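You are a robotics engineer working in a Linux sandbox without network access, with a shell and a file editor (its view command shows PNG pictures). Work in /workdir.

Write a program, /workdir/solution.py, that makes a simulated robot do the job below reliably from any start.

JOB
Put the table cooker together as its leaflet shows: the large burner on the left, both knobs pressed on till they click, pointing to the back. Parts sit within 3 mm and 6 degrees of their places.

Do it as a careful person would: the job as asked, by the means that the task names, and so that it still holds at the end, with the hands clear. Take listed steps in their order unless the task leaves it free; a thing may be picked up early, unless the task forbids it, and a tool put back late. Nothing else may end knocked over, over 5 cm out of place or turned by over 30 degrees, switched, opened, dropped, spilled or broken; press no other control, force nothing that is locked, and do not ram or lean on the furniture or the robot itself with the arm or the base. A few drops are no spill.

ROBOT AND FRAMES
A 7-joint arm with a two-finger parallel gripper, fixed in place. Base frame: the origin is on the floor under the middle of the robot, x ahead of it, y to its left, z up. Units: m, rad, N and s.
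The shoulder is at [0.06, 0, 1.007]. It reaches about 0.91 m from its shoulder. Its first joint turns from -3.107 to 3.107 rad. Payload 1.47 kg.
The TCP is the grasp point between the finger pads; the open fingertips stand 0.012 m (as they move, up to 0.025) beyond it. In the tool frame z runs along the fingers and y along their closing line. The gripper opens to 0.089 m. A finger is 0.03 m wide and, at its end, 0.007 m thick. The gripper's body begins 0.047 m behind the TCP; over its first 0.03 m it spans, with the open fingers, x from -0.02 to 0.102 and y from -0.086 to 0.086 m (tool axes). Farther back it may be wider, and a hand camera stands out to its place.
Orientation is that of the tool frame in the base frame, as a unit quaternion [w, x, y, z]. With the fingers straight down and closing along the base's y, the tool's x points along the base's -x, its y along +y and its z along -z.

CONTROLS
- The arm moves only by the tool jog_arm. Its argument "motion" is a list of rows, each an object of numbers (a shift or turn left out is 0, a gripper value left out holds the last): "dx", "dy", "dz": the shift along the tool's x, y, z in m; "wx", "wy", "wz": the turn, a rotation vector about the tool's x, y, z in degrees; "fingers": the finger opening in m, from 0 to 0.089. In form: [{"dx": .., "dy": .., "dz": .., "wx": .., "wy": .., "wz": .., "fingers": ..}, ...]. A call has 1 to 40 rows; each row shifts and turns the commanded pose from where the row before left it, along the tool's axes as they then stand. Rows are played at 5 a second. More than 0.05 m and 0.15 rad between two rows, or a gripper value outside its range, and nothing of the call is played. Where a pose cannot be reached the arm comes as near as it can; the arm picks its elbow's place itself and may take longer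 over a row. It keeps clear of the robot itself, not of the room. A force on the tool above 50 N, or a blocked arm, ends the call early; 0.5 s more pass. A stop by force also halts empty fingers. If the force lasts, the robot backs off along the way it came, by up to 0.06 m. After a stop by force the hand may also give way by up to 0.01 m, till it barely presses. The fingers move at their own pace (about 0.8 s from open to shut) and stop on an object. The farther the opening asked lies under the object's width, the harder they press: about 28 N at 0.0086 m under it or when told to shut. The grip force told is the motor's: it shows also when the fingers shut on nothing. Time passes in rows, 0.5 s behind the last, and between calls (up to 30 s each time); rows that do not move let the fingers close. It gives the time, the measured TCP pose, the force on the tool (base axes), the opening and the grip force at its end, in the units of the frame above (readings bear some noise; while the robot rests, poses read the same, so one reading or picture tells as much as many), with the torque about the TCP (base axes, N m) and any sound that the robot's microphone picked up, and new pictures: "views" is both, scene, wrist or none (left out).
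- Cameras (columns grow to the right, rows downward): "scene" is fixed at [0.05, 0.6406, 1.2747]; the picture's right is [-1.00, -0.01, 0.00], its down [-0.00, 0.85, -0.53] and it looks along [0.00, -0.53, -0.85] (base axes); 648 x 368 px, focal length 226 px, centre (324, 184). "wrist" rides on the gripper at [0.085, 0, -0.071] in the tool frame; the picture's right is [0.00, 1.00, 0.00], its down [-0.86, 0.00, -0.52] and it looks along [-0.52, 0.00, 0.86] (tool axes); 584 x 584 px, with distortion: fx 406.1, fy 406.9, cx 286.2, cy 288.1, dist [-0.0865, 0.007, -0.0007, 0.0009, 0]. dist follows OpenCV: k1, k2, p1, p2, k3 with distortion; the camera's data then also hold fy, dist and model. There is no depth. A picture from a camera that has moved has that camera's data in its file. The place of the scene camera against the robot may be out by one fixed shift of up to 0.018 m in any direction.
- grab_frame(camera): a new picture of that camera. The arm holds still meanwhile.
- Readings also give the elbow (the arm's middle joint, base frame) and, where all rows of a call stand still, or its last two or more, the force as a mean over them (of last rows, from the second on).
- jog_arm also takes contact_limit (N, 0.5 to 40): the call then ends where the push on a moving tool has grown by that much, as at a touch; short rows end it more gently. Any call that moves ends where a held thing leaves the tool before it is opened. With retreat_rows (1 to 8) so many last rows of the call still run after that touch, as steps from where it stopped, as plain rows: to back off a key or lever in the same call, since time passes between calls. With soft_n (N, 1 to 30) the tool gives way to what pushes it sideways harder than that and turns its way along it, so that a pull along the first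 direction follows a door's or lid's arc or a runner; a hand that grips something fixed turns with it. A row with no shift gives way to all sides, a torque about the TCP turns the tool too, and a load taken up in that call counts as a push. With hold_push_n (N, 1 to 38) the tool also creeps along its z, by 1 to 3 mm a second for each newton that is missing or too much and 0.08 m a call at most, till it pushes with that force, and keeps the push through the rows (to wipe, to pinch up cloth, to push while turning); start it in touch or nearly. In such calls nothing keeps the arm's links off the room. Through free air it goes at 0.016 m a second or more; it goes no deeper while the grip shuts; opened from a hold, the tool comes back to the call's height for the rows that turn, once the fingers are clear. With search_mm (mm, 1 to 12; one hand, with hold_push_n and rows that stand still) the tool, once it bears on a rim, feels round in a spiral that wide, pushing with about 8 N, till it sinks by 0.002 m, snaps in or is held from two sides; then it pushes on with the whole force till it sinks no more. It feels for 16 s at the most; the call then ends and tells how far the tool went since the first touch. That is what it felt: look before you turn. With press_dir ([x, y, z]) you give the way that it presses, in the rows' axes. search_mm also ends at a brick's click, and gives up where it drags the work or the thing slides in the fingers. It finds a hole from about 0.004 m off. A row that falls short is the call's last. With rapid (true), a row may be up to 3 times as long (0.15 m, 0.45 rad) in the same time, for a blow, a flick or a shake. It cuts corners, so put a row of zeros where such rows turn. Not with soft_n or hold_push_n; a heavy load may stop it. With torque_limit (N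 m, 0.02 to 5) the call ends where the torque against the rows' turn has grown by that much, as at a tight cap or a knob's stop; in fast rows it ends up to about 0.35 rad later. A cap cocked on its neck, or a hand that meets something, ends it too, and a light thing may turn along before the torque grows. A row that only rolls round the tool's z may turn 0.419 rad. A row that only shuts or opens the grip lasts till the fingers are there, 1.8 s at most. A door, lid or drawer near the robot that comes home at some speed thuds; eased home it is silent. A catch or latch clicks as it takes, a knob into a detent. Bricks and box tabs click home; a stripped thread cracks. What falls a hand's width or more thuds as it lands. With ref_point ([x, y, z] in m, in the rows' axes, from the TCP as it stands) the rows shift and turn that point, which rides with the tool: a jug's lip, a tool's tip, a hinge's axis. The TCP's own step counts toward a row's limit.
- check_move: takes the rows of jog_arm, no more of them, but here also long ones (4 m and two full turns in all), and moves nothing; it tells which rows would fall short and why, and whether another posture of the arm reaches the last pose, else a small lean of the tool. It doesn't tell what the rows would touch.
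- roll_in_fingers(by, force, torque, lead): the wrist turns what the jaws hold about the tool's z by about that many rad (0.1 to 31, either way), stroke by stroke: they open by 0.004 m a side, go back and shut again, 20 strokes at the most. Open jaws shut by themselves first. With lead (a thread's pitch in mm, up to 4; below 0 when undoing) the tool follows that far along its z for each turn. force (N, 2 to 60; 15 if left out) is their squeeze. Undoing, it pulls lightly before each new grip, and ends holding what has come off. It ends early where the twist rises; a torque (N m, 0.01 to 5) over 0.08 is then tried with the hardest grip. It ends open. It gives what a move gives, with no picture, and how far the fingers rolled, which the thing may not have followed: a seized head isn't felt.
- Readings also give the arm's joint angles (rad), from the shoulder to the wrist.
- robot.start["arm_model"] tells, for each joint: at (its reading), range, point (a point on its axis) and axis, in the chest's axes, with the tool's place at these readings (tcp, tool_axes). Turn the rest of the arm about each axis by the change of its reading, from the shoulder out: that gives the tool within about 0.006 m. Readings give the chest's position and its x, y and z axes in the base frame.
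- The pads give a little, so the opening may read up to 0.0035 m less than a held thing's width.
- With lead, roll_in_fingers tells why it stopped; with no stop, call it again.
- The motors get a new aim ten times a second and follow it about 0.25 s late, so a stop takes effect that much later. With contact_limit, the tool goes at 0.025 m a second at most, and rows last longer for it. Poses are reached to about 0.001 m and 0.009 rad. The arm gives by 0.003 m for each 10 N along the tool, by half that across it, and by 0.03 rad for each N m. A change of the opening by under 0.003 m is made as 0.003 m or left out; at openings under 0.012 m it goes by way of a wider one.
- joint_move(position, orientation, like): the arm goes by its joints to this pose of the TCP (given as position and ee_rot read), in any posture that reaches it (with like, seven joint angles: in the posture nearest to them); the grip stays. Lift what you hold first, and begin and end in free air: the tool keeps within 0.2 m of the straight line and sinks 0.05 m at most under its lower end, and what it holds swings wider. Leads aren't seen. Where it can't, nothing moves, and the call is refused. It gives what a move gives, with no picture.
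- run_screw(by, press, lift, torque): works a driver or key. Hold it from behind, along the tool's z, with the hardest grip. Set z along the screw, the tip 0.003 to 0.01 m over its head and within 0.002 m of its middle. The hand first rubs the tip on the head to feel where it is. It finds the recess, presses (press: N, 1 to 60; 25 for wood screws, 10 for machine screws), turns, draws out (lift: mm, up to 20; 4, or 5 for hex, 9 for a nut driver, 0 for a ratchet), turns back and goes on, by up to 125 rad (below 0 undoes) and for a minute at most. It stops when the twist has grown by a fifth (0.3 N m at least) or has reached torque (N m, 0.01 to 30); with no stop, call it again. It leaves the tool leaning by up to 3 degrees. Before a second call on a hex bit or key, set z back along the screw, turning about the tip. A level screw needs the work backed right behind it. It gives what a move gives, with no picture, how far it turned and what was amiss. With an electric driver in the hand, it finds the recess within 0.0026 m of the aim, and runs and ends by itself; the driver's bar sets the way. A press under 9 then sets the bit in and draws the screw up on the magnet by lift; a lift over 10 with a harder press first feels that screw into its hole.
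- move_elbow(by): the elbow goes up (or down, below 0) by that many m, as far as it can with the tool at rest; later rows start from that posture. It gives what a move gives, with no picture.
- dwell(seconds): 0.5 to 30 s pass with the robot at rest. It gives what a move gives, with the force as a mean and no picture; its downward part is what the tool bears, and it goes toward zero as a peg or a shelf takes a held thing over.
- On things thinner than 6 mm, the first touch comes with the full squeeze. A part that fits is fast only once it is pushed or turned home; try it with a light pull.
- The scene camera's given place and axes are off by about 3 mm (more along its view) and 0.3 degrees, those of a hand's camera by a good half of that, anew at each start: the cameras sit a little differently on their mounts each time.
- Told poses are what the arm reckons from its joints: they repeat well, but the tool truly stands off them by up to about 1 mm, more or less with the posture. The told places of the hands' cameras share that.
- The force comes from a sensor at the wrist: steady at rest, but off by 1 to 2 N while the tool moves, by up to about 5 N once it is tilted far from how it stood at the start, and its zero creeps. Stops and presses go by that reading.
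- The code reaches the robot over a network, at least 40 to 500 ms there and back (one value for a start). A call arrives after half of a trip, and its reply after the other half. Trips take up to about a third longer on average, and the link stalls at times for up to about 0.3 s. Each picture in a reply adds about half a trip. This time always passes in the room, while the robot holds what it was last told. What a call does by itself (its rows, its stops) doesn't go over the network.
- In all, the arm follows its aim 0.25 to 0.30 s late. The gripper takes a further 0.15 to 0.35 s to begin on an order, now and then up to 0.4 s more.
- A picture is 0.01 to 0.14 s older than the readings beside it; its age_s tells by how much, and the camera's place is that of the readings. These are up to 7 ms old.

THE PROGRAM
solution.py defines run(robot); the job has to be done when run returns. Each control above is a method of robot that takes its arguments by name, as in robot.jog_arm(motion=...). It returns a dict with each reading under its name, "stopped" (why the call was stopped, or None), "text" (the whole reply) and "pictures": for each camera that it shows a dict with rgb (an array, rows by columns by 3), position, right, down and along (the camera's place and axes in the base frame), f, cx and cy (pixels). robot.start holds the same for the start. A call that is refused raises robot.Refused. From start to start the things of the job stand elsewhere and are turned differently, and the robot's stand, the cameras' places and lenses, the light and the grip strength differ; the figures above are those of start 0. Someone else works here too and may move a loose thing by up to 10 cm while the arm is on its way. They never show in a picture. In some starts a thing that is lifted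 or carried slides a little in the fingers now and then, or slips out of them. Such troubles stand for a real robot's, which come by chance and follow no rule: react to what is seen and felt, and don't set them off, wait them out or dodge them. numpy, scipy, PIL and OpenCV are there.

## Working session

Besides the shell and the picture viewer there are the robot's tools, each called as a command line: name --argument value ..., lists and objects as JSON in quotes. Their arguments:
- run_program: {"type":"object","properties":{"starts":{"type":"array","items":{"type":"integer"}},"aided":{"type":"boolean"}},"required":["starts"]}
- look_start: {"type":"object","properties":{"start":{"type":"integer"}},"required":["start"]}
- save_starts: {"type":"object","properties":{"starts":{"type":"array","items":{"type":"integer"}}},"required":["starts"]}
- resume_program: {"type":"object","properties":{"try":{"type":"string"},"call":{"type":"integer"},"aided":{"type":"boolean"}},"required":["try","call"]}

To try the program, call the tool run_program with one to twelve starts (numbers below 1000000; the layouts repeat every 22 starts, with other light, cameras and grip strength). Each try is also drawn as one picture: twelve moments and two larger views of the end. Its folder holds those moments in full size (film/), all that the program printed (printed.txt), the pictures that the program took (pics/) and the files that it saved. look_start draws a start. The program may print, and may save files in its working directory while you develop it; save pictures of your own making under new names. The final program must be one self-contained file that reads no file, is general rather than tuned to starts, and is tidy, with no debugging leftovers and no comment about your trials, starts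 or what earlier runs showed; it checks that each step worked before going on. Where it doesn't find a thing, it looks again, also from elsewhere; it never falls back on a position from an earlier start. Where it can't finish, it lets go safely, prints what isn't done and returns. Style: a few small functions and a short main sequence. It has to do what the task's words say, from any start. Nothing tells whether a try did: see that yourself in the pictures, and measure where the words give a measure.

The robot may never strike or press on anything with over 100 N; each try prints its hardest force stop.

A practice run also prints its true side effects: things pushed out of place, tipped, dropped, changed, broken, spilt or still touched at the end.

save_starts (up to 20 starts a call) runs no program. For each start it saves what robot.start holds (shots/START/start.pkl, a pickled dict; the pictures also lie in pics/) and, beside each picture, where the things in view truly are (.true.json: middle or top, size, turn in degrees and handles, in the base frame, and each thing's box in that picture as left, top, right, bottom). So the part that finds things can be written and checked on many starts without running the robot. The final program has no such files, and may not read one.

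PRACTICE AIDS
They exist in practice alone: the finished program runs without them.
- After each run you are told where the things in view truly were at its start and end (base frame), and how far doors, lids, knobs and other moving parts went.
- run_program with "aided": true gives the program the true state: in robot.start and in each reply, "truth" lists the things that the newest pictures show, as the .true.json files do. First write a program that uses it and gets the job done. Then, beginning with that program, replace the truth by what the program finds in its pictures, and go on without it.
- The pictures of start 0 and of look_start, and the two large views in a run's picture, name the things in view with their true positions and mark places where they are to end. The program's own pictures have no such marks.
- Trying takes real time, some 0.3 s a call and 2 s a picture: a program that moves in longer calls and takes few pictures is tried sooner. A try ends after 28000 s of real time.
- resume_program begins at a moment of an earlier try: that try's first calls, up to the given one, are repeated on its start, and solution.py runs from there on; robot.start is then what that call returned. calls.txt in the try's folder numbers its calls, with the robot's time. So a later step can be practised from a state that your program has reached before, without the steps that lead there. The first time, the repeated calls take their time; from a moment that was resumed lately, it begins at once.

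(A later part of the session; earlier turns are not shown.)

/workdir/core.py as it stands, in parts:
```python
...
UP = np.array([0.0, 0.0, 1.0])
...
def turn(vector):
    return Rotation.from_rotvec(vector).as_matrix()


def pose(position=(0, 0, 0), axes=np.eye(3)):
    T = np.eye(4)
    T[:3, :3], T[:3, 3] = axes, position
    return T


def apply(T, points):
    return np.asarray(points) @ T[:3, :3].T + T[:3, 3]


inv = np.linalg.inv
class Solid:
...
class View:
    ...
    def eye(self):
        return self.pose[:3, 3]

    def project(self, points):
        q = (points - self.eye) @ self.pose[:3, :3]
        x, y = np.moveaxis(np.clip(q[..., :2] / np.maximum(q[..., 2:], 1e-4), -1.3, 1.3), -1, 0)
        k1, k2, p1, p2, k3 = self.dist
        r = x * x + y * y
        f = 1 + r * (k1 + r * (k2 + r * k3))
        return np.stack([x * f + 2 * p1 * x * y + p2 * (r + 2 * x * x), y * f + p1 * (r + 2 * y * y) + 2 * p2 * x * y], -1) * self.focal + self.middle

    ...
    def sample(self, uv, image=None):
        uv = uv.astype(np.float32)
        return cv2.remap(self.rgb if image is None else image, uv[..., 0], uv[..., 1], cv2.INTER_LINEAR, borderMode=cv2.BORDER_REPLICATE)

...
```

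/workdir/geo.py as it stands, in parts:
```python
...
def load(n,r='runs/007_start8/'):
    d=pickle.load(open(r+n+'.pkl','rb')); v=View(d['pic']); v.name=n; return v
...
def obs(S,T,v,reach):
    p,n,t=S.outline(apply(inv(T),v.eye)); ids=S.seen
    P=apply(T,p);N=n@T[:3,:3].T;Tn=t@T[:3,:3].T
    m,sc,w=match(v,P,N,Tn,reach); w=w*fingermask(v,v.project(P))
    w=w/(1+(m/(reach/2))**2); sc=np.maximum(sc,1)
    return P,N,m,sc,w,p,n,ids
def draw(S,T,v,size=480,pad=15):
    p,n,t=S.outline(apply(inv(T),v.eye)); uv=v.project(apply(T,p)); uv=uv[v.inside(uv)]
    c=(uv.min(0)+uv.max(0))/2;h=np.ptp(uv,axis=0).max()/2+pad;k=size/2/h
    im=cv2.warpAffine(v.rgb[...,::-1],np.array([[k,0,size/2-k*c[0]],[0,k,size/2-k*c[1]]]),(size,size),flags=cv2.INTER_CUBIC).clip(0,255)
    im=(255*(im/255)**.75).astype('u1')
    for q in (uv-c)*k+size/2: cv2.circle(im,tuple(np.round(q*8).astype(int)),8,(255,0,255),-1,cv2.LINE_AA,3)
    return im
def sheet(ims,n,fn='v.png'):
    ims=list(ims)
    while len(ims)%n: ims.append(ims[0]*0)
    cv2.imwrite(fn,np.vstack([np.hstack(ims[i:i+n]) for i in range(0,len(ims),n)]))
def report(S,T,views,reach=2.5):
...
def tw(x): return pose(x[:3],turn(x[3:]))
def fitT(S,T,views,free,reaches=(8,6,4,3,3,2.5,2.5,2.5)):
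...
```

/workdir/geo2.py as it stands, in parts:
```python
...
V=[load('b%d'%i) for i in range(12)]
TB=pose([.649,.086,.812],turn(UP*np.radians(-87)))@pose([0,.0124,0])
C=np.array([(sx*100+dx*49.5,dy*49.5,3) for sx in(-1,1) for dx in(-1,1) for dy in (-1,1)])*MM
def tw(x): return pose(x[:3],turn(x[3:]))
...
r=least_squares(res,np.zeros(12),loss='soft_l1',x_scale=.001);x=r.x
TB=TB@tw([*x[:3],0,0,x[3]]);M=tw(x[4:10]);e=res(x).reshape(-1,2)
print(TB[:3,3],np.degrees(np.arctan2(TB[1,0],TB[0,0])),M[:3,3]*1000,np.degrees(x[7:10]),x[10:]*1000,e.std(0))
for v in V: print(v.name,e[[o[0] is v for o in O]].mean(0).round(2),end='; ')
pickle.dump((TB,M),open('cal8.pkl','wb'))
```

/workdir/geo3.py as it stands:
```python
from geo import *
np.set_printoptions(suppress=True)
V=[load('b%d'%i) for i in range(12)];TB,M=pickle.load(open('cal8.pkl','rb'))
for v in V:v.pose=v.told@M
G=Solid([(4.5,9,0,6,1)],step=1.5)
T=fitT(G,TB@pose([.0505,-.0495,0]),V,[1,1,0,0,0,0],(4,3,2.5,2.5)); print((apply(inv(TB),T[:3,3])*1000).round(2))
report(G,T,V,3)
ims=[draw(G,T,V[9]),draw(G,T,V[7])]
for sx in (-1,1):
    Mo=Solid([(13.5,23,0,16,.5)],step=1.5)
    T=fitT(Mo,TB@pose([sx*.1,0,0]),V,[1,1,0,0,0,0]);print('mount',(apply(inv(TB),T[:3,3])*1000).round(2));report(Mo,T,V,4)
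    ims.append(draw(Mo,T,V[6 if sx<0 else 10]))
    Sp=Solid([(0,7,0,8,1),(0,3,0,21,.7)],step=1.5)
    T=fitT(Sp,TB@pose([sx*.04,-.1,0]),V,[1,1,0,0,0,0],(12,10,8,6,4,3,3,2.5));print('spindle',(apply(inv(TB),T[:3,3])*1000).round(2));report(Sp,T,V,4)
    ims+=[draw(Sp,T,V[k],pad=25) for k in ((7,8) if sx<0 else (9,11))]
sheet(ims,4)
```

View /workdir/v.png

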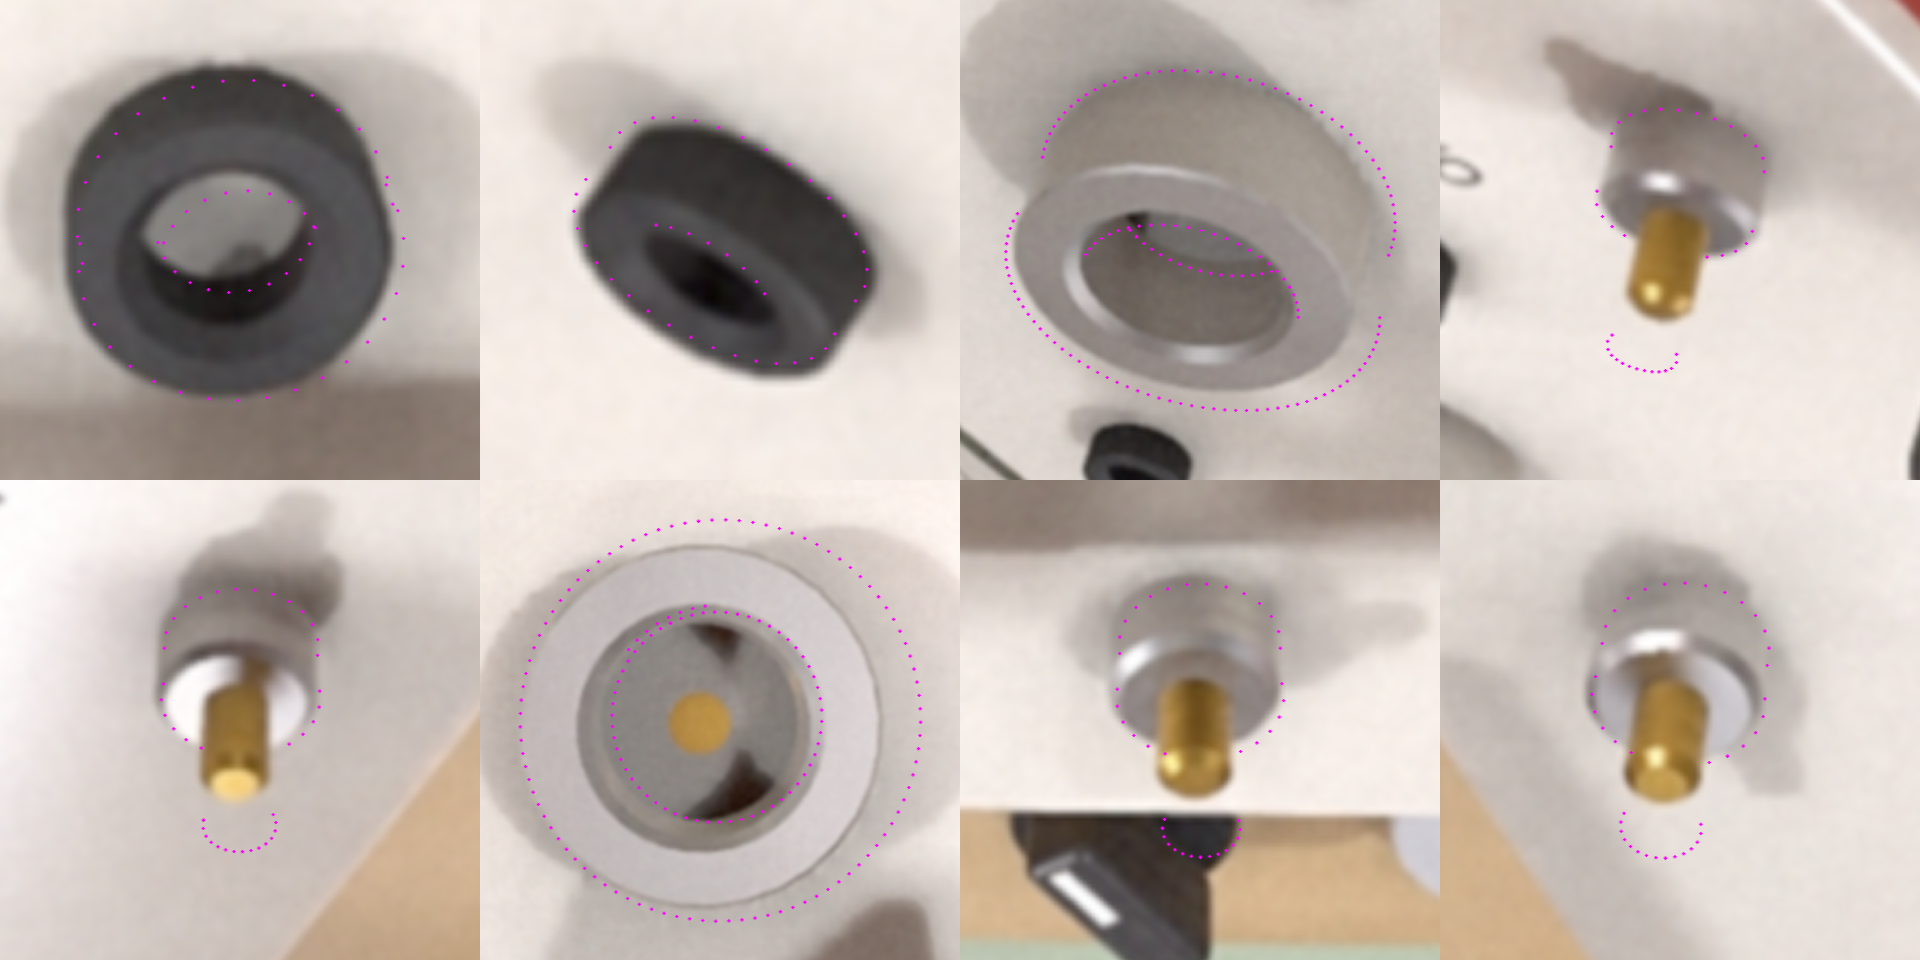

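```bash
cd /workdir; sed -i 's/TB=TB@tw(\[\*x\[:3\],0,0,x\[3\]\]);M=tw(x\[4:10\]);e=res(x).reshape(-1,2)/e=res(x).reshape(-1,2);TB=TB@tw([*x[:3],0,0,x[3]]);M=tw(x[4:10])/; s/pose(\[.649,.086,.812\]/pose([.649,.086,.817]/; s/sx\*100+dx\*49.5,dy\*49.5/sx*97+dx*48,dy*48/' geo2.py; python3 geo2.py; echo
sed -i 's/\[.0505,-.0495,0\]/[.049,-.048,0]/; s/(13.5,23,0,16,.5)/(13,21.5,0,14,.5)/; s/sx\*.1,0,0/sx*.097,0,0/; s/(0,7,0,8,1),(0,3,0,21,.7)/(0,7,0,7,1),(0,3,0,16,.7)/' geo3.py; python3 geo3.py
```

```text
[0.66057336 0.08565934 0.81847107] -86.61575932876714 [ 0.30049223 -1.43115828  4.066339  ] [-0.37753508  0.30162848  0.06571414] [-3.27134235 -1.60438186] [0.9906331  1.38403088]
b0 [-0.54 -0.1 ]; b1 [ 0.12 -0.34]; b2 [ 0.39 -0.33]; b3 [-0.13  0.37]; b4 [-0.03  0.35]; b5 [0.07 0.22]; b6 [-1.1  -0.36]; b7 [ 0.68 -0.12]; b8 [0.77 0.46]; b9 [-0.35 -1.77]; b10 [1.77 0.23]; b11 [0.34 1.66]; 
[ 48.69 -47.82  -0.  ]
   ['ring', 0, 4.5, 0.0] n=91/135 d [-0.09 -0.11] mean n [-87. -25.] mean 0.12
   ['ring', 0, 4.5, 6.0] n=93/135 d [-0.1  -0.14] mean n [-86.  27.] mean 0.05
   ['ring', 0, 9.0, 0.0] n=167/220 d [-0.01 -0.09] mean n [158. -38.] mean 0.01
   ['ring', 0, 9.0, 6.0] n=200/265 d [0.07 0.34] mean n [187.  49.] mean 0.16
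mount [-97.1    0.22   0.  ]
   ['ring', 0, 13.0, 0.0] n=80/247 d [ 0.77 -1.93] mean n [-72. -28.] mean -0.03
   ['ring', 0, 13.0, 14.0] n=158/309 d [0.73 1.35] mean n [-139.   60.] mean -0.13
   ['ring', 0, 21.5, 0.0] n=240/514 d [-0.33 -0.39] mean n [206. -90.] mean -0.15
   ['ring', 0, 21.5, 14.0] n=299/664 d [-0.67  0.83] mean n [257. 115.] mean -0.25
spindle [-40.04 -98.86  -0.  ]
   ['ring', 0, 7.0, 0.0] n=87/170 d [ 0.1  -0.65] mean n [ 82. -20.] mean 0.24
   ['ring', 0, 7.0, 7.0] n=90/159 d [-0.16  0.35] mean n [84. 24.] mean -0.05
   ['ring', 1, 3.0, 16.0] n=112/184 d [ 0.06 -0.42] mean n [101.  32.] mean -0.07
mount [96.62  0.26 -0.  ]
   ['ring', 0, 13.0, 0.0] n=122/306 d [ 0.27 -0.94] mean n [-113.  -34.] mean 0.01
   ['ring', 0, 13.0, 14.0] n=156/294 d [0.43 1.1 ] mean n [-144.   46.] mean -0.07
   ['ring', 0, 21.5, 0.0] n=196/453 d [-0.47 -0.3 ] mean n [176. -63.] mean -0.32
   ['ring', 0, 21.5, 14.0] n=299/707 d [-0.5   1.38] mean n [275.  88.] mean -0.05
spindle [ 39.57 -98.82  -0.  ]
   ['ring', 0, 7.0, 0.0] n=92/169 d [ 0.06 -0.56] mean n [ 86. -24.] mean 0.20
   ['ring', 0, 7.0, 7.0] n=108/156 d [-0.16  0.32] mean n [100.  30.] mean -0.06
   ['ring', 1, 3.0, 16.0] n=129/182 d [ 0.17 -0.17] mean n [118.  36.] mean 0.11
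```

```bash
cd /workdir; cat > geo4.py <<'E'
from geo import *
np.set_printoptions(suppress=True)
V=[load('b%d'%i) for i in range(12)];TB,M=pickle.load(open('cal8.pkl','rb'))
q=np.array([96.9,48,39.8,-98.9])
def body(q):
    return Solid([(4.4,9,0,6.3,.8,sx*q[0]+dx*q[1],dy*q[1]) for sx in(-1,1) for dx in(-1,1) for dy in (-1,1)]+[(0,3,0,16,.8,sx*q[2],q[3]) for sx in (-1,1)],step=1.5)
D=np.zeros((12,3))
for reach in (5,4,3,3,2.5,2.5,2.5,2.5):
    S=body(q);n=16+36
    H=np.diag([1/.01**2]*3+[1/.0001**2]*2+[1/.1**2]+[1/.005**2]*3+[1/.01**2]*3+[1/.003**2]*4+[20/.0005**2]*36);g=np.zeros(n);E=[];g[16:]=-20/.0005**2*D.ravel()
    for i,v in enumerate(V):
        v.pose=pose(D[i])@v.told@M
        P,N,m,sc,w,Pb,Nb,ids=obs(S,TB,v,reach)
        Nc=N@v.pose[:3,:3];Pc=apply(inv(v.pose),P);k=np.array([S.ids[j][1] for j in ids]);c=S.rings[k,5:7];sx=np.sign(c[:,0]);gr=k<8
        J=np.zeros((len(P),n));J[:,:16]=np.c_[Nb,np.cross(Pb,Nb),-Nc,-np.cross(Pc,Nc),gr*sx*Nb[:,0],gr*(np.sign(c[:,0]-sx*.097)*Nb[:,0]+np.sign(c[:,1])*Nb[:,1]),~gr*sx*Nb[:,0],~gr*Nb[:,1]]
        J[:,16+3*i:19+3*i]=-N;J*=sc[:,None]
        H+=J.T@(J*w[:,None]);g+=J.T@(w*m);E.append(np.sqrt((w*m*m).sum()/w.sum()))
    x=np.linalg.solve(H,g);TB=TB@tw(x[:6]);M=M@tw(x[6:12]);q+=x[12:16]*1000;D+=x[16:].reshape(-1,3)
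print(TB[:3,3],np.degrees(np.arctan2(TB[1,0],TB[0,0])),M[:3,3]*1000,np.degrees(Rotation.from_matrix(M[:3,:3]).as_rotvec()),np.round(E,2),q,(D*1000).round(1).T,sep='\n')
pickle.dump((TB,M),open('cal8b.pkl','wb'))
report(S,TB,V)
E
python3 geo4.py | grep -v "'ring', [1-7],"
cat > geo5.py <<'E'
from geo import *
import sys
np.set_printoptions(suppress=True)
TB,M=pickle.load(open('cal8b.pkl','rb'))
def base(r): return Solid([(0,12.5,0,14,1),(0,r,14,24,.5),(0,11,24,41,2)],step=1.5)
def ring(r): return Solid([(12,r,0,10,.8)],step=1.5)
def cap(r): return Solid([(0,r,0,8,1)],step=1.5)
dish=Solid([(22,46,0,2,.5),(47,50.5,10,13,.5)],step=1.5)
sup=Solid([(65,71,22,28,3)],[b for s in (1,-1) for b in [(*sorted((s*64.5,s*71.5)),-3.5,3.5,0,58,3.5),(-3.5,3.5,*sorted((s*64.5,s*71.5)),0,58,3.5),(*sorted((s*32,s*68)),-2.5,2.5,48,58,1),(-2.5,2.5,*sorted((s*32,s*68)),48,58,1)]])
knob=Solid([(0,17,0,9,1)],[(-5.5,5.5,-17,17,9,26,2)],step=1.5)
F=[1,1,1,0,0,0];A=[1,1,1,1,1,0]
L=[('lbase',base(29),[.528,.345,.752],0,F),('sbase',base(22),[.612,-.194,.752],0,F),('sring',ring(22),[.521,.414,.752],0,F),('lring',ring(29),[.516,-.286,.752],0,F),('bez',Solid([(8,21,0,8,.5)],step=1.5),[.469,-.017,.752],0,F),
('dish',dish,[.421,.465,.752],0,F),('knob',knob,[.462,.107,.752],-122,[1,1,1,0,0,1]),('sup',sup,[.703,-.326,.752],-10+45,[1,1,1,0,0,1]),('scap',cap(22),[.399,.266,.748],0,A),('lcap',cap(29),[.432,-.164,.751],0,A)]
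ims=[]
for n,S,p,yaw,fr in L:
    if sys.argv[1:] and n not in sys.argv: continue
    V=[load(n+str(i)) for i in range(3)]
    for v in V:v.pose=v.told@M
    T=pose(p,turn(UP*np.radians(yaw)))
    if 'cap' in n: T=pose(p,turn([0,-.39,0]))
    T=fitT(S,T,V,fr,(10,8,6,5,4,4,3,3,3,3)); print(n,T[:3,3].round(4),T[:3,2].round(2),np.degrees(np.arctan2(T[1,0],T[0,0])).round(1))
    if n!='sup': report(S,T,V,3.5)
    ims+=[draw(S,T,v,320) for v in V]
sheet(ims,6)
E
python3 geo5.py
```

```text
[0.66057753 0.08577458 0.81822155]
-86.79933853146176
[ 0.56354548 -0.7686877   4.19943831]
[-0.19793868  0.22829313  0.22535354]
[0.35 0.36 0.41 0.38 0.36 0.4  0.56 0.56 0.65 0.58 0.57 0.69]
[ 96.77015876  47.90151968  39.85137381 -98.76970992]
[[-0.1  0.1  0.1 -0.1 -0.2  0.   0.1  0.2  0.1 -0.2  0.   0.1]
 [ 0.2  0.1  0.3 -0.   0.3  0.3 -0.5 -0.4  0.  -0.1 -0.4  0.2]
 [-0.  -0.1 -0.1 -0.   0.   0.1 -0.1 -0.1  0.1  0.2  0.   0. ]]
   ['ring', 0, 4.4, 0.0] n=39/80 d [ 0.21 -1.19] mean n [-36. -11.] mean 0.14
   ['ring', 0, 4.4, 6.3] n=53/110 d [0.32 0.12] mean n [-44.  25.] mean -0.21
   ['ring', 0, 9.0, 0.0] n=141/229 d [-0.02 -0.07] mean n [123. -48.] mean 0.01
   ['ring', 0, 9.0, 6.3] n=151/246 d [-0.04  0.19] mean n [132.  53.] mean 0.04
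   ['ring', 8, 3.0, 0.0] n=52/176 d [-0.16 -0.37] mean n [ 48. -16.] mean -0.04
   ['ring', 8, 3.0, 16.0] n=121/183 d [ 0.03 -0.11] mean n [109.  34.] mean -0.01
   ['ring', 9, 3.0, 0.0] n=55/180 d [0.03 0.06] mean n [ 53. -11.] mean 0.01
   ['ring', 9, 3.0, 16.0] n=139/182 d [ 0.11 -0.17] mean n [127.  41.] mean 0.05
lbase [0.5288 0.344  0.7512] [0. 0. 1.] -0.0
   ['ring', 1, 29.0, 14.0] n=32/88 d [-0.37  0.18] mean n [ 29. -11.] mean -0.41
   ['ring', 1, 29.0, 24.0] n=154/206 d [-0.44  0.72] mean n [140.  53.] mean -0.16
   ['ring', 2, 11.0, 41.0] n=48/82 d [-0.2  -0.14] mean n [44. 14.] mean -0.22
sbase [ 0.6115 -0.1939  0.7517] [-0. -0.  1.] -0.0
   ['ring', 0, 12.5, 0.0] n=5/18 d [-0.24  0.52] mean n [ 4. -2.] mean -0.50
   ['ring', 1, 22.0, 14.0] n=54/89 d [-0.23  0.57] mean n [ 50. -16.] mean -0.38
   ['ring', 1, 22.0, 24.0] n=128/184 d [-0.45  0.56] mean n [120.  34.] mean -0.28
   ['ring', 2, 11.0, 41.0] n=60/82 d [-0.01 -0.54] mean n [56. 12.] mean -0.13
sring [0.5213 0.4138 0.752 ] [-0. -0.  1.] -0.0
   ['ring', 0, 12.0, 0.0] n=64/102 d [ 0.19 -0.06] mean n [-59. -19.] mean -0.15
   ['ring', 0, 12.0, 10.0] n=50/65 d [-0.02 -0.17] mean n [-45.  16.] mean -0.03
   ['ring', 0, 22.0, 0.0] n=62/86 d [-0.31 -0.19] mean n [ 57. -21.] mean -0.22
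   ['ring', 0, 22.0, 10.0] n=166/197 d [-0.12  0.03] mean n [149.  56.] mean -0.09
lring [ 0.5153 -0.2864  0.7518] [-0.  0.  1.] 0.0
   ['ring', 0, 12.0, 0.0] n=42/102 d [ 0.72 -1.47] mean n [-39. -13.] mean -0.22
   ['ring', 0, 12.0, 10.0] n=50/64 d [0.29 0.38] mean n [-45.  17.] mean -0.13
   ['ring', 0, 29.0, 0.0] n=58/87 d [-0.03  0.27] mean n [ 54. -19.] mean -0.11
   ['ring', 0, 29.0, 10.0] n=164/218 d [-0.2   0.19] mean n [144.  63.] mean -0.10
bez [ 0.4691 -0.0177  0.7515] [-0.  0.  1.] 0.0
   ['ring', 0, 8.0, 0.0] n=44/65 d [0.06 0.15] mean n [-42.  -8.] mean -0.08
   ['ring', 0, 8.0, 8.0] n=45/50 d [-0.18 -0.38] mean n [-42.  13.] mean 0.06
   ['ring', 0, 21.0, 0.0] n=56/85 d [-0.32 -0.28] mean n [ 52. -17.] mean -0.21
   ['ring', 0, 21.0, 8.0] n=164/189 d [-0.23  0.24] mean n [149.  51.] mean -0.14
dish [0.4215 0.4642 0.753 ] [ 0. -0.  1.] 0.0
   ['ring', 0, 22.0, 0.0] n=171/231 d [-0.15  0.87] mean n [-162.  -37.] mean -0.04
   ['ring', 0, 22.0, 2.0] n=233/270 d [-0.18  0.35] mean n [-214.  -25.] mean 0.13
   ['ring', 0, 46.0, 0.0] n=39/155 d [-0.23 -1.41] mean n [37. -1.] mean -0.19
   ['ring', 0, 46.0, 2.0] n=60/249 d [ 0.08 -1.2 ] mean n [53. 17.] mean -0.26
   ['ring', 1, 47.0, 10.0] n=157/236 d [-0.25  1.49] mean n [-143.  -54.] mean -0.29
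   ['ring', 1, 47.0, 13.0] n=47/83 d [-0.2  -0.53] mean n [-46.   8.] mean 0.11
   ['ring', 1, 50.5, 10.0] n=46/83 d [-0.18  0.97] mean n [45. -7.] mean -0.33
   ['ring', 1, 50.5, 13.0] n=156/239 d [-0.11 -0.78] mean n [138.  59.] mean -0.39
knob [0.4621 0.107  0.752 ] [0. 0. 1.] -122.0
   ['box', 0, 0, (-15.0, 24.0)] n=4/8 d [0.53 0.01] mean n [-4.  0.] mean -0.59
   ['box', 0, 0, (15.0, 24.0)] n=5/12 d [-0.76  0.07] mean n [4. 3.] mean -0.60
   ['box', 0, 1, (-3.5, 24.0)] n=25/40 d [-0.43 -0.77] mean n [-25.   7.] mean 0.20
   ['box', 0, 1, (3.5, 24.0)] n=29/40 d [-0.05  0.28] mean n [27.  9.] mean 0.05
   ['box', 0, 2, (-3.5, -15.0)] n=13/16 d [-0.19  0.28] mean n [-7. -8.] mean -0.08
   ['box', 0, 2, (3.5, -15.0)] n=10/15 d [0.03 0.64] mean n [ 6. -6.] mean -0.38
   ['box', 0, 2, (3.5, 15.0)] n=13/15 d [-0.08  0.1 ] mean n [13.  3.] mean -0.06
   ['ring', 0, 17.0, 0.0] n=72/80 d [-0.02 -0.  ] mean n [ 66. -21.] mean -0.02
   ['ring', 0, 17.0, 9.0] n=94/101 d [-0.02 -0.12] mean n [89. 20.] mean -0.05
sup [ 0.7031 -0.3274  0.7505] [ 0. -0.  1.] 35.3
scap [0.3996 0.2653 0.7473] [-0.37 -0.02  0.93] 0.0
   ['ring', 0, 22.0, 0.0] n=108/121 d [-0.03 -0.19] mean n [104. -22.] mean 0.01
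   ['ring', 0, 22.0, 8.0] n=156/171 d [ 0.03 -0.03] mean n [143.  53.] mean 0.02
lcap [ 0.4322 -0.1643  0.7508] [-0.38 -0.02  0.92] -0.0
   ['ring', 0, 29.0, 0.0] n=114/128 d [-0.02  0.03] mean n [106. -32.] mean -0.03
   ['ring', 0, 29.0, 8.0] n=175/190 d [-0.06  0.05] mean n [149.  76.] mean -0.03
```

View /workdir/v.png

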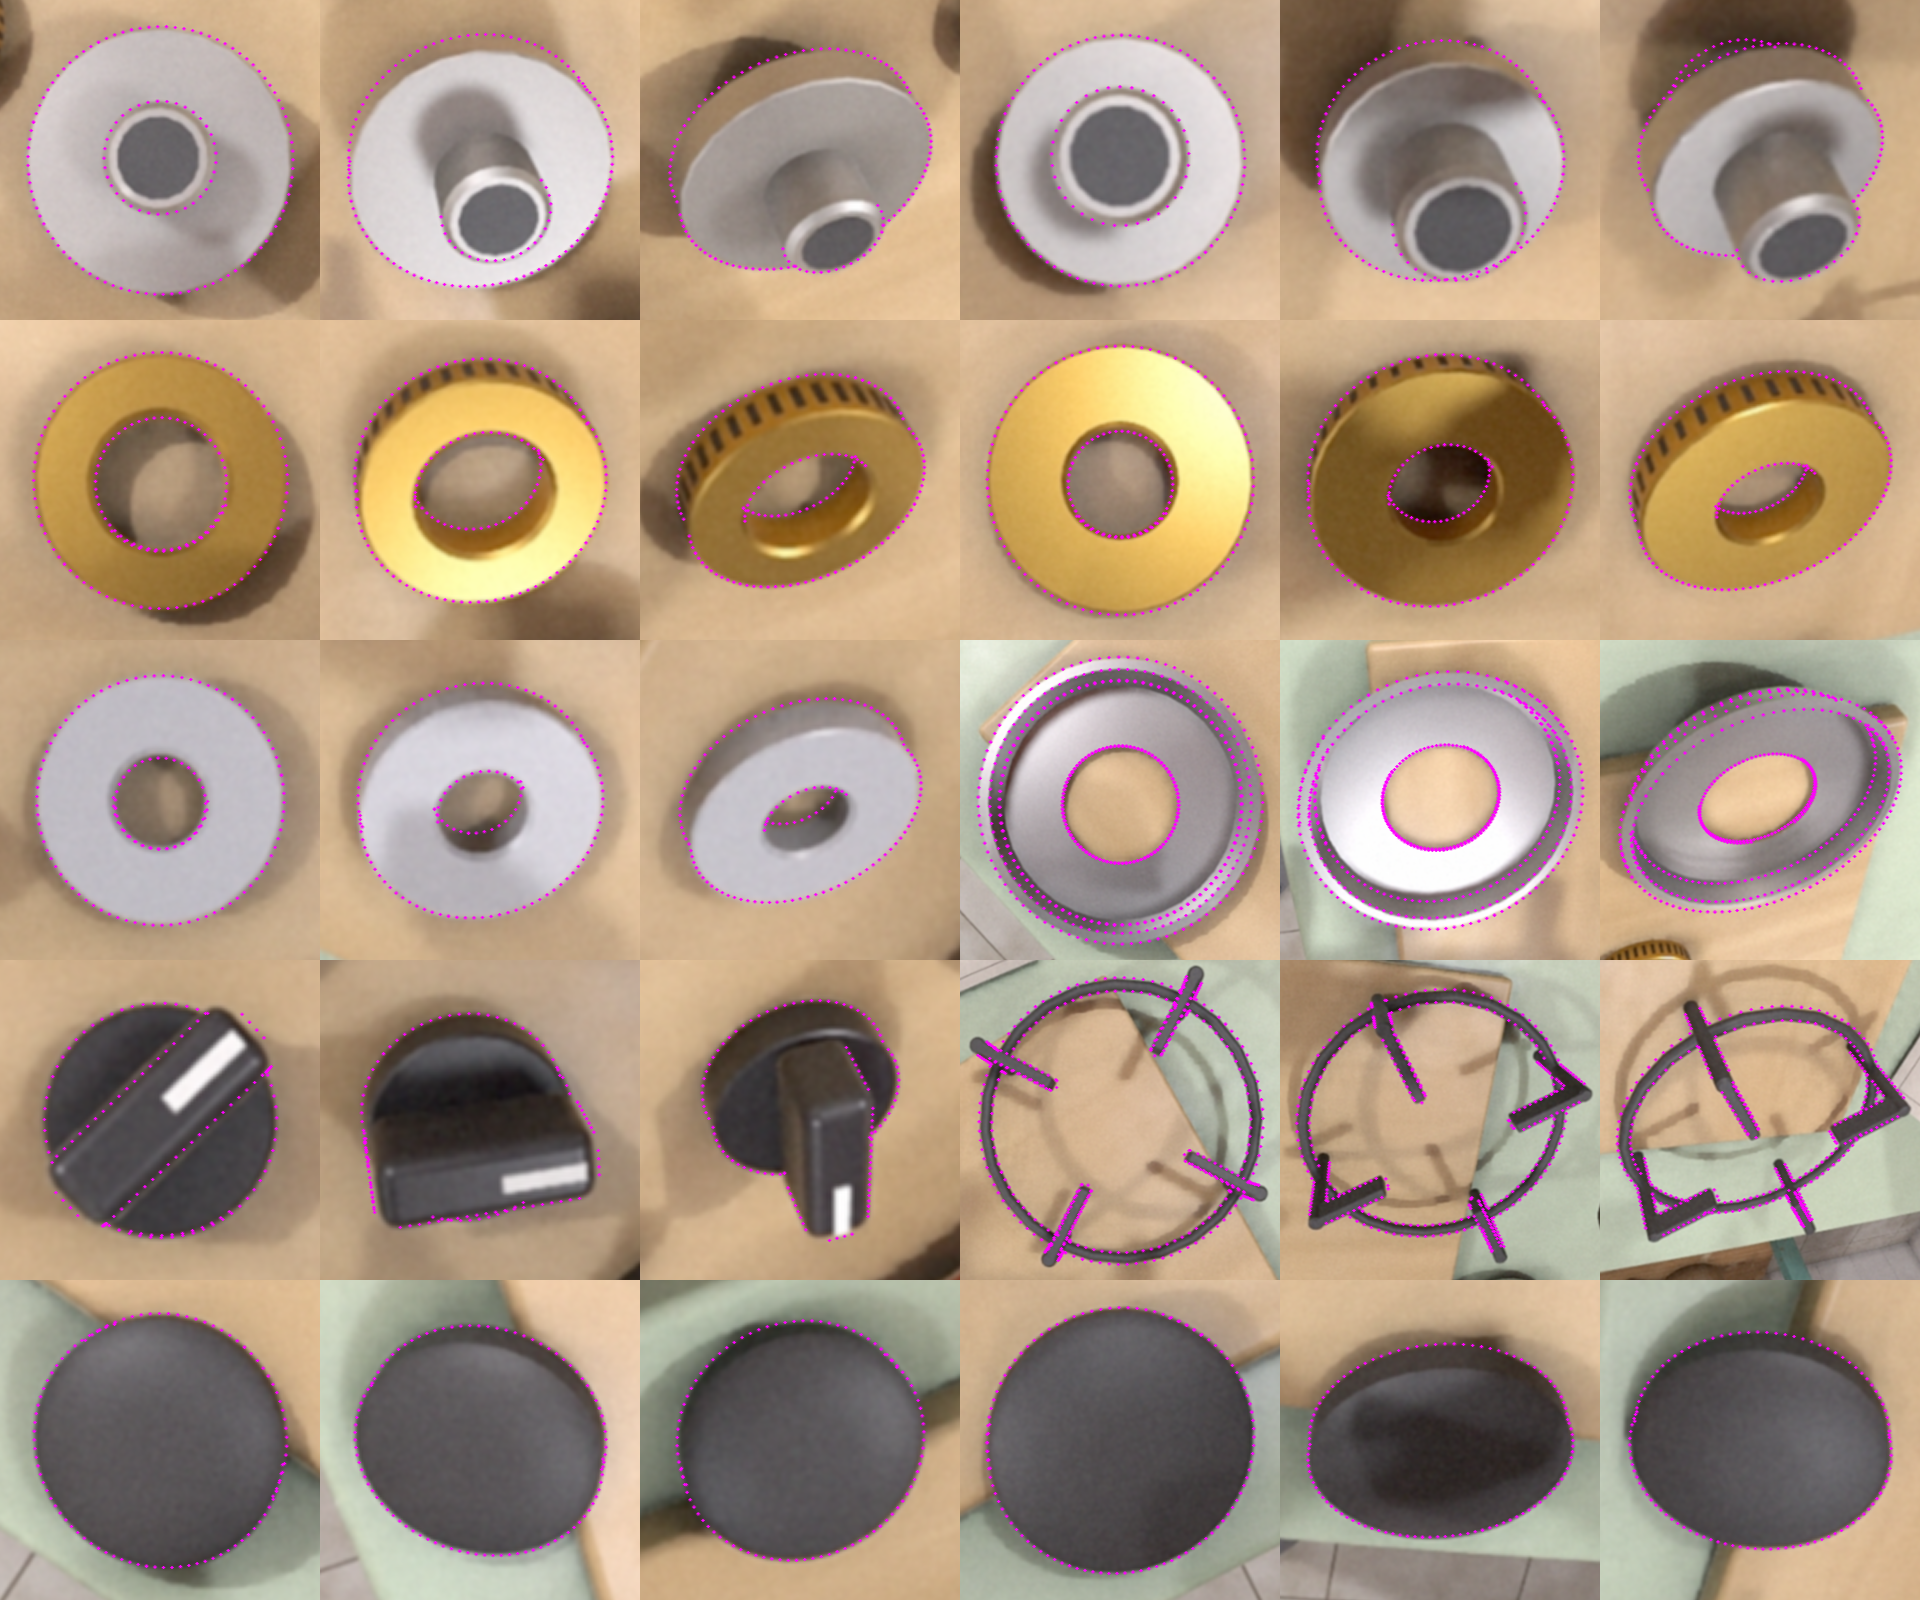

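```bash
cd /workdir
mkdir -p src; cat > src/a_geometry.py <<'E'
"""Assemble the table cooker in the order of its leaflet.

Everything is found with the wrist camera: colour suggests where a part may be, and the
outline of the part's model is then fitted to the edges in the pictures.
Poses are 4x4 matrices in the base frame unless said otherwise.
"""
from dataclasses import dataclass

import cv2
import numpy as np
from numpy.linalg import inv, norm
from scipy.spatial.transform import Rotation

MM = 0.001
DEG = np.pi / 180
X, Y, Z = np.eye(3)


# ---------------------------------------------------------------- geometry

def unit(v):
    return v / (norm(v, axis=-1, keepdims=True) + 1e-12)


def shift(offset):
    T = np.eye(4)
    T[:3, 3] = offset
    return T


def turn(vector):
    T = np.eye(4)
    T[:3, :3] = Rotation.from_rotvec(vector).as_matrix()
    return T


def twist(six):
    return shift(six[:3]) @ turn(six[3:])


def untwist(T):
    return np.r_[T[:3, 3], Rotation.from_matrix(T[:3, :3]).as_rotvec()]


def apply(T, points):
    return np.asarray(points) @ T[:3, :3].T + T[:3, 3]


def tilt(T):
    return np.arccos(np.clip(T[2, 2], -1, 1))


class Solid:
    """A union of rings (r0, r1, z0, z1, fillet[, x, y]) and boxes (x0, x1, y0, y1, z0, z1, fillet), in mm."""

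    def __init__(self, rings=(), boxes=(), step=3 * MM):
        self.rings = np.array([(*ring, 0, 0)[:7] for ring in rings], float).reshape(-1, 7) * MM
        self.boxes = np.array(boxes, float).reshape(-1, 7) * MM
        edges = np.vstack([self._ring_edges(ring, step) for ring in self.rings]
                          + [self._box_edges(box, step) for box in self.boxes])
        self.spine, self.tangent, self.outward, self.fillet = np.split(edges, [3, 6, 9], axis=1)
        self.skin = self.spine + self.fillet * self.outward
        self.centre = (self.skin.min(0) + self.skin.max(0)) / 2

    @staticmethod
    def _ring_edges(ring, step):
        r0, r1, z0, z1, fillet, x, y = ring
        corners = {}
        for r, side in [(r0 + fillet, -1), (r1 - fillet, 1)][int(r0 == 0):]:
            for z, end in (z0 + fillet, -1), (z1 - fillet, 1):
                corners[round(r, 6), round(z, 6)] = side, end
        rows = []
        for (r, z), (side, end) in corners.items():
            for a in np.linspace(0, 2 * np.pi, int(np.clip(2 * np.pi * r / step, 20, 72)), endpoint=False):
                c, s = np.cos(a), np.sin(a)
                rows.append((x + r * c, y + r * s, z, -s, c, 0, *unit(np.array([side * c, side * s, end])), fillet))
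        return rows

    @staticmethod
    def _box_edges(box, step):
        ends = np.round([box[0:6:2] + box[6], box[1:6:2] - box[6]], 6).T
        rows = []
        for k, axis in enumerate(np.eye(3)):
            along = np.linspace(*ends[k], int(np.ptp(ends[k]) / step) + 2)[1:-1]
            grid = np.meshgrid(*[along if j == k else np.unique(ends[j]) for j in range(3)])
            for p in np.stack(grid, -1).reshape(-1, 3):
                rows.append((*p, *axis, *unit(np.sign(p - ends.mean(1)) * (1 - axis)), box[6]))
        return np.reshape(rows, (-1, 10))

    def distance(self, p):
        """Signed distance of points from the surface."""
        x, y, z = np.moveaxis(p, -1, 0)
        best = box_distance(self.boxes, p)
        for r0, r1, z0, z1, fillet, cx, cy in self.rings:
            r = np.hypot(x - cx, y - cy)
            a = (np.maximum(r - r1, r0 - r) if r0 else r - r1) + fillet
            b = np.maximum(z - z1, z0 - z) + fillet
            gap = np.hypot(np.maximum(a, 0), np.maximum(b, 0)) + np.minimum(np.maximum(a, b), 0)
            best = np.minimum(best, gap - fillet)
        return best

    def _clear(self, points, rays, *stages):
        """Which of the rays miss the solid at all the given distances (mm) from their points."""
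        clear = np.ones(len(points), bool)
        for steps in stages:
            probes = points[clear, None] + rays[clear, None] * (np.array(steps) * MM)[:, None]
            clear[clear] = self.distance(probes).min(1) > 0
        return clear

    def outline(self, eye):
        """The silhouettes and creases seen from eye: their points, tangents and whether they are silhouettes."""
        rays = unit(eye - self.spine)
        across = unit(np.cross(self.tangent, rays))
        ahead = [1, 4, 6, 9, 12, 15], range(18, 70, 4)
        sides = [self._clear(self.spine + (self.fillet + 0.3 * MM) * n, rays, [-2, 0, 2, -5], *ahead)
                 for n in (across, -across)]
        creases = ~sides[0] & ~sides[1] & self._clear(self.skin + 0.3 * MM * self.outward, rays, [0, 2], *ahead)
        points = [(self.spine + self.fillet * across)[sides[0]], (self.spine - self.fillet * across)[sides[1]],
                  self.skin[creases]]
        tangents = [self.tangent[seen] for seen in (*sides, creases)]
        return np.vstack(points), np.vstack(tangents), np.repeat([True, True, False], [len(p) for p in points])


def box_distance(boxes, p):
    best = np.full(p.shape[:-1], np.inf)
    for box in boxes:
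        a, b, c = (np.maximum(p[..., k] - box[2 * k + 1], box[2 * k] - p[..., k]) + box[6] for k in range(3))
        outside = np.sqrt(np.maximum(a, 0) ** 2 + np.maximum(b, 0) ** 2 + np.maximum(c, 0) ** 2)
        best = np.minimum(best, outside + np.minimum(np.maximum(a, np.maximum(b, c)), 0) - box[6])
    return best


def boxes_hide(boxes, eye, points):
    """Which points lie behind one of the boxes, seen from eye."""
    rays = points - eye + 1e-9
    hidden = np.zeros(points.shape[:-1], bool)
    for box in boxes:
        a, b = (box[0:6:2] - eye) / rays, (box[1:6:2] - eye) / rays
        enter, leave = np.minimum(a, b).max(-1), np.maximum(a, b).min(-1)
        hidden |= (enter < leave) & (enter < 1) & (enter > 0)
    return hidden
E
cat > fing.py <<'E'
from geo import *
TB,M=pickle.load(open('cal8b.pkl','rb'))
d=pickle.load(open('runs/007_start8/b9.pkl','rb'));v=View(d['pic'],M)
Tt=pose(d['p'],d['R']);S=8
Yg,Zg=np.meshgrid(np.arange(30*S,100*S)/S,np.arange(-50*S,20*S)/S)
im=v.sample(v.project(apply(Tt,np.stack([Yg*0+15,Yg,Zg],-1)*MM)))[...,::-1]
im=(255*(im.clip(0,255)/255)**.5).astype('u1').copy()
for y in range(30,100,10): cv2.line(im,((y-30)*S,0),((y-30)*S,999),(255,0,0));cv2.putText(im,str(y),((y-30)*S,12),0,.4,(0,255,255))
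for z in range(-50,20,10): cv2.line(im,(0,(z+50)*S),(999,(z+50)*S),(255,0,0));cv2.putText(im,str(z),(0,(z+50)*S),0,.4,(0,0,255))
f=cv2.imread('runs/007_start8/film/05_'+[x for x in __import__('os').listdir('runs/007_start8/film') if x.startswith('05')][0][3:]);print(f.shape)
cv2.imwrite('v.png',np.hstack([im,cv2.resize(f,(int(f.shape[1]*560/f.shape[0]),560))]))
E
python3 fing.py
```

```text
(400, 640, 3)
```

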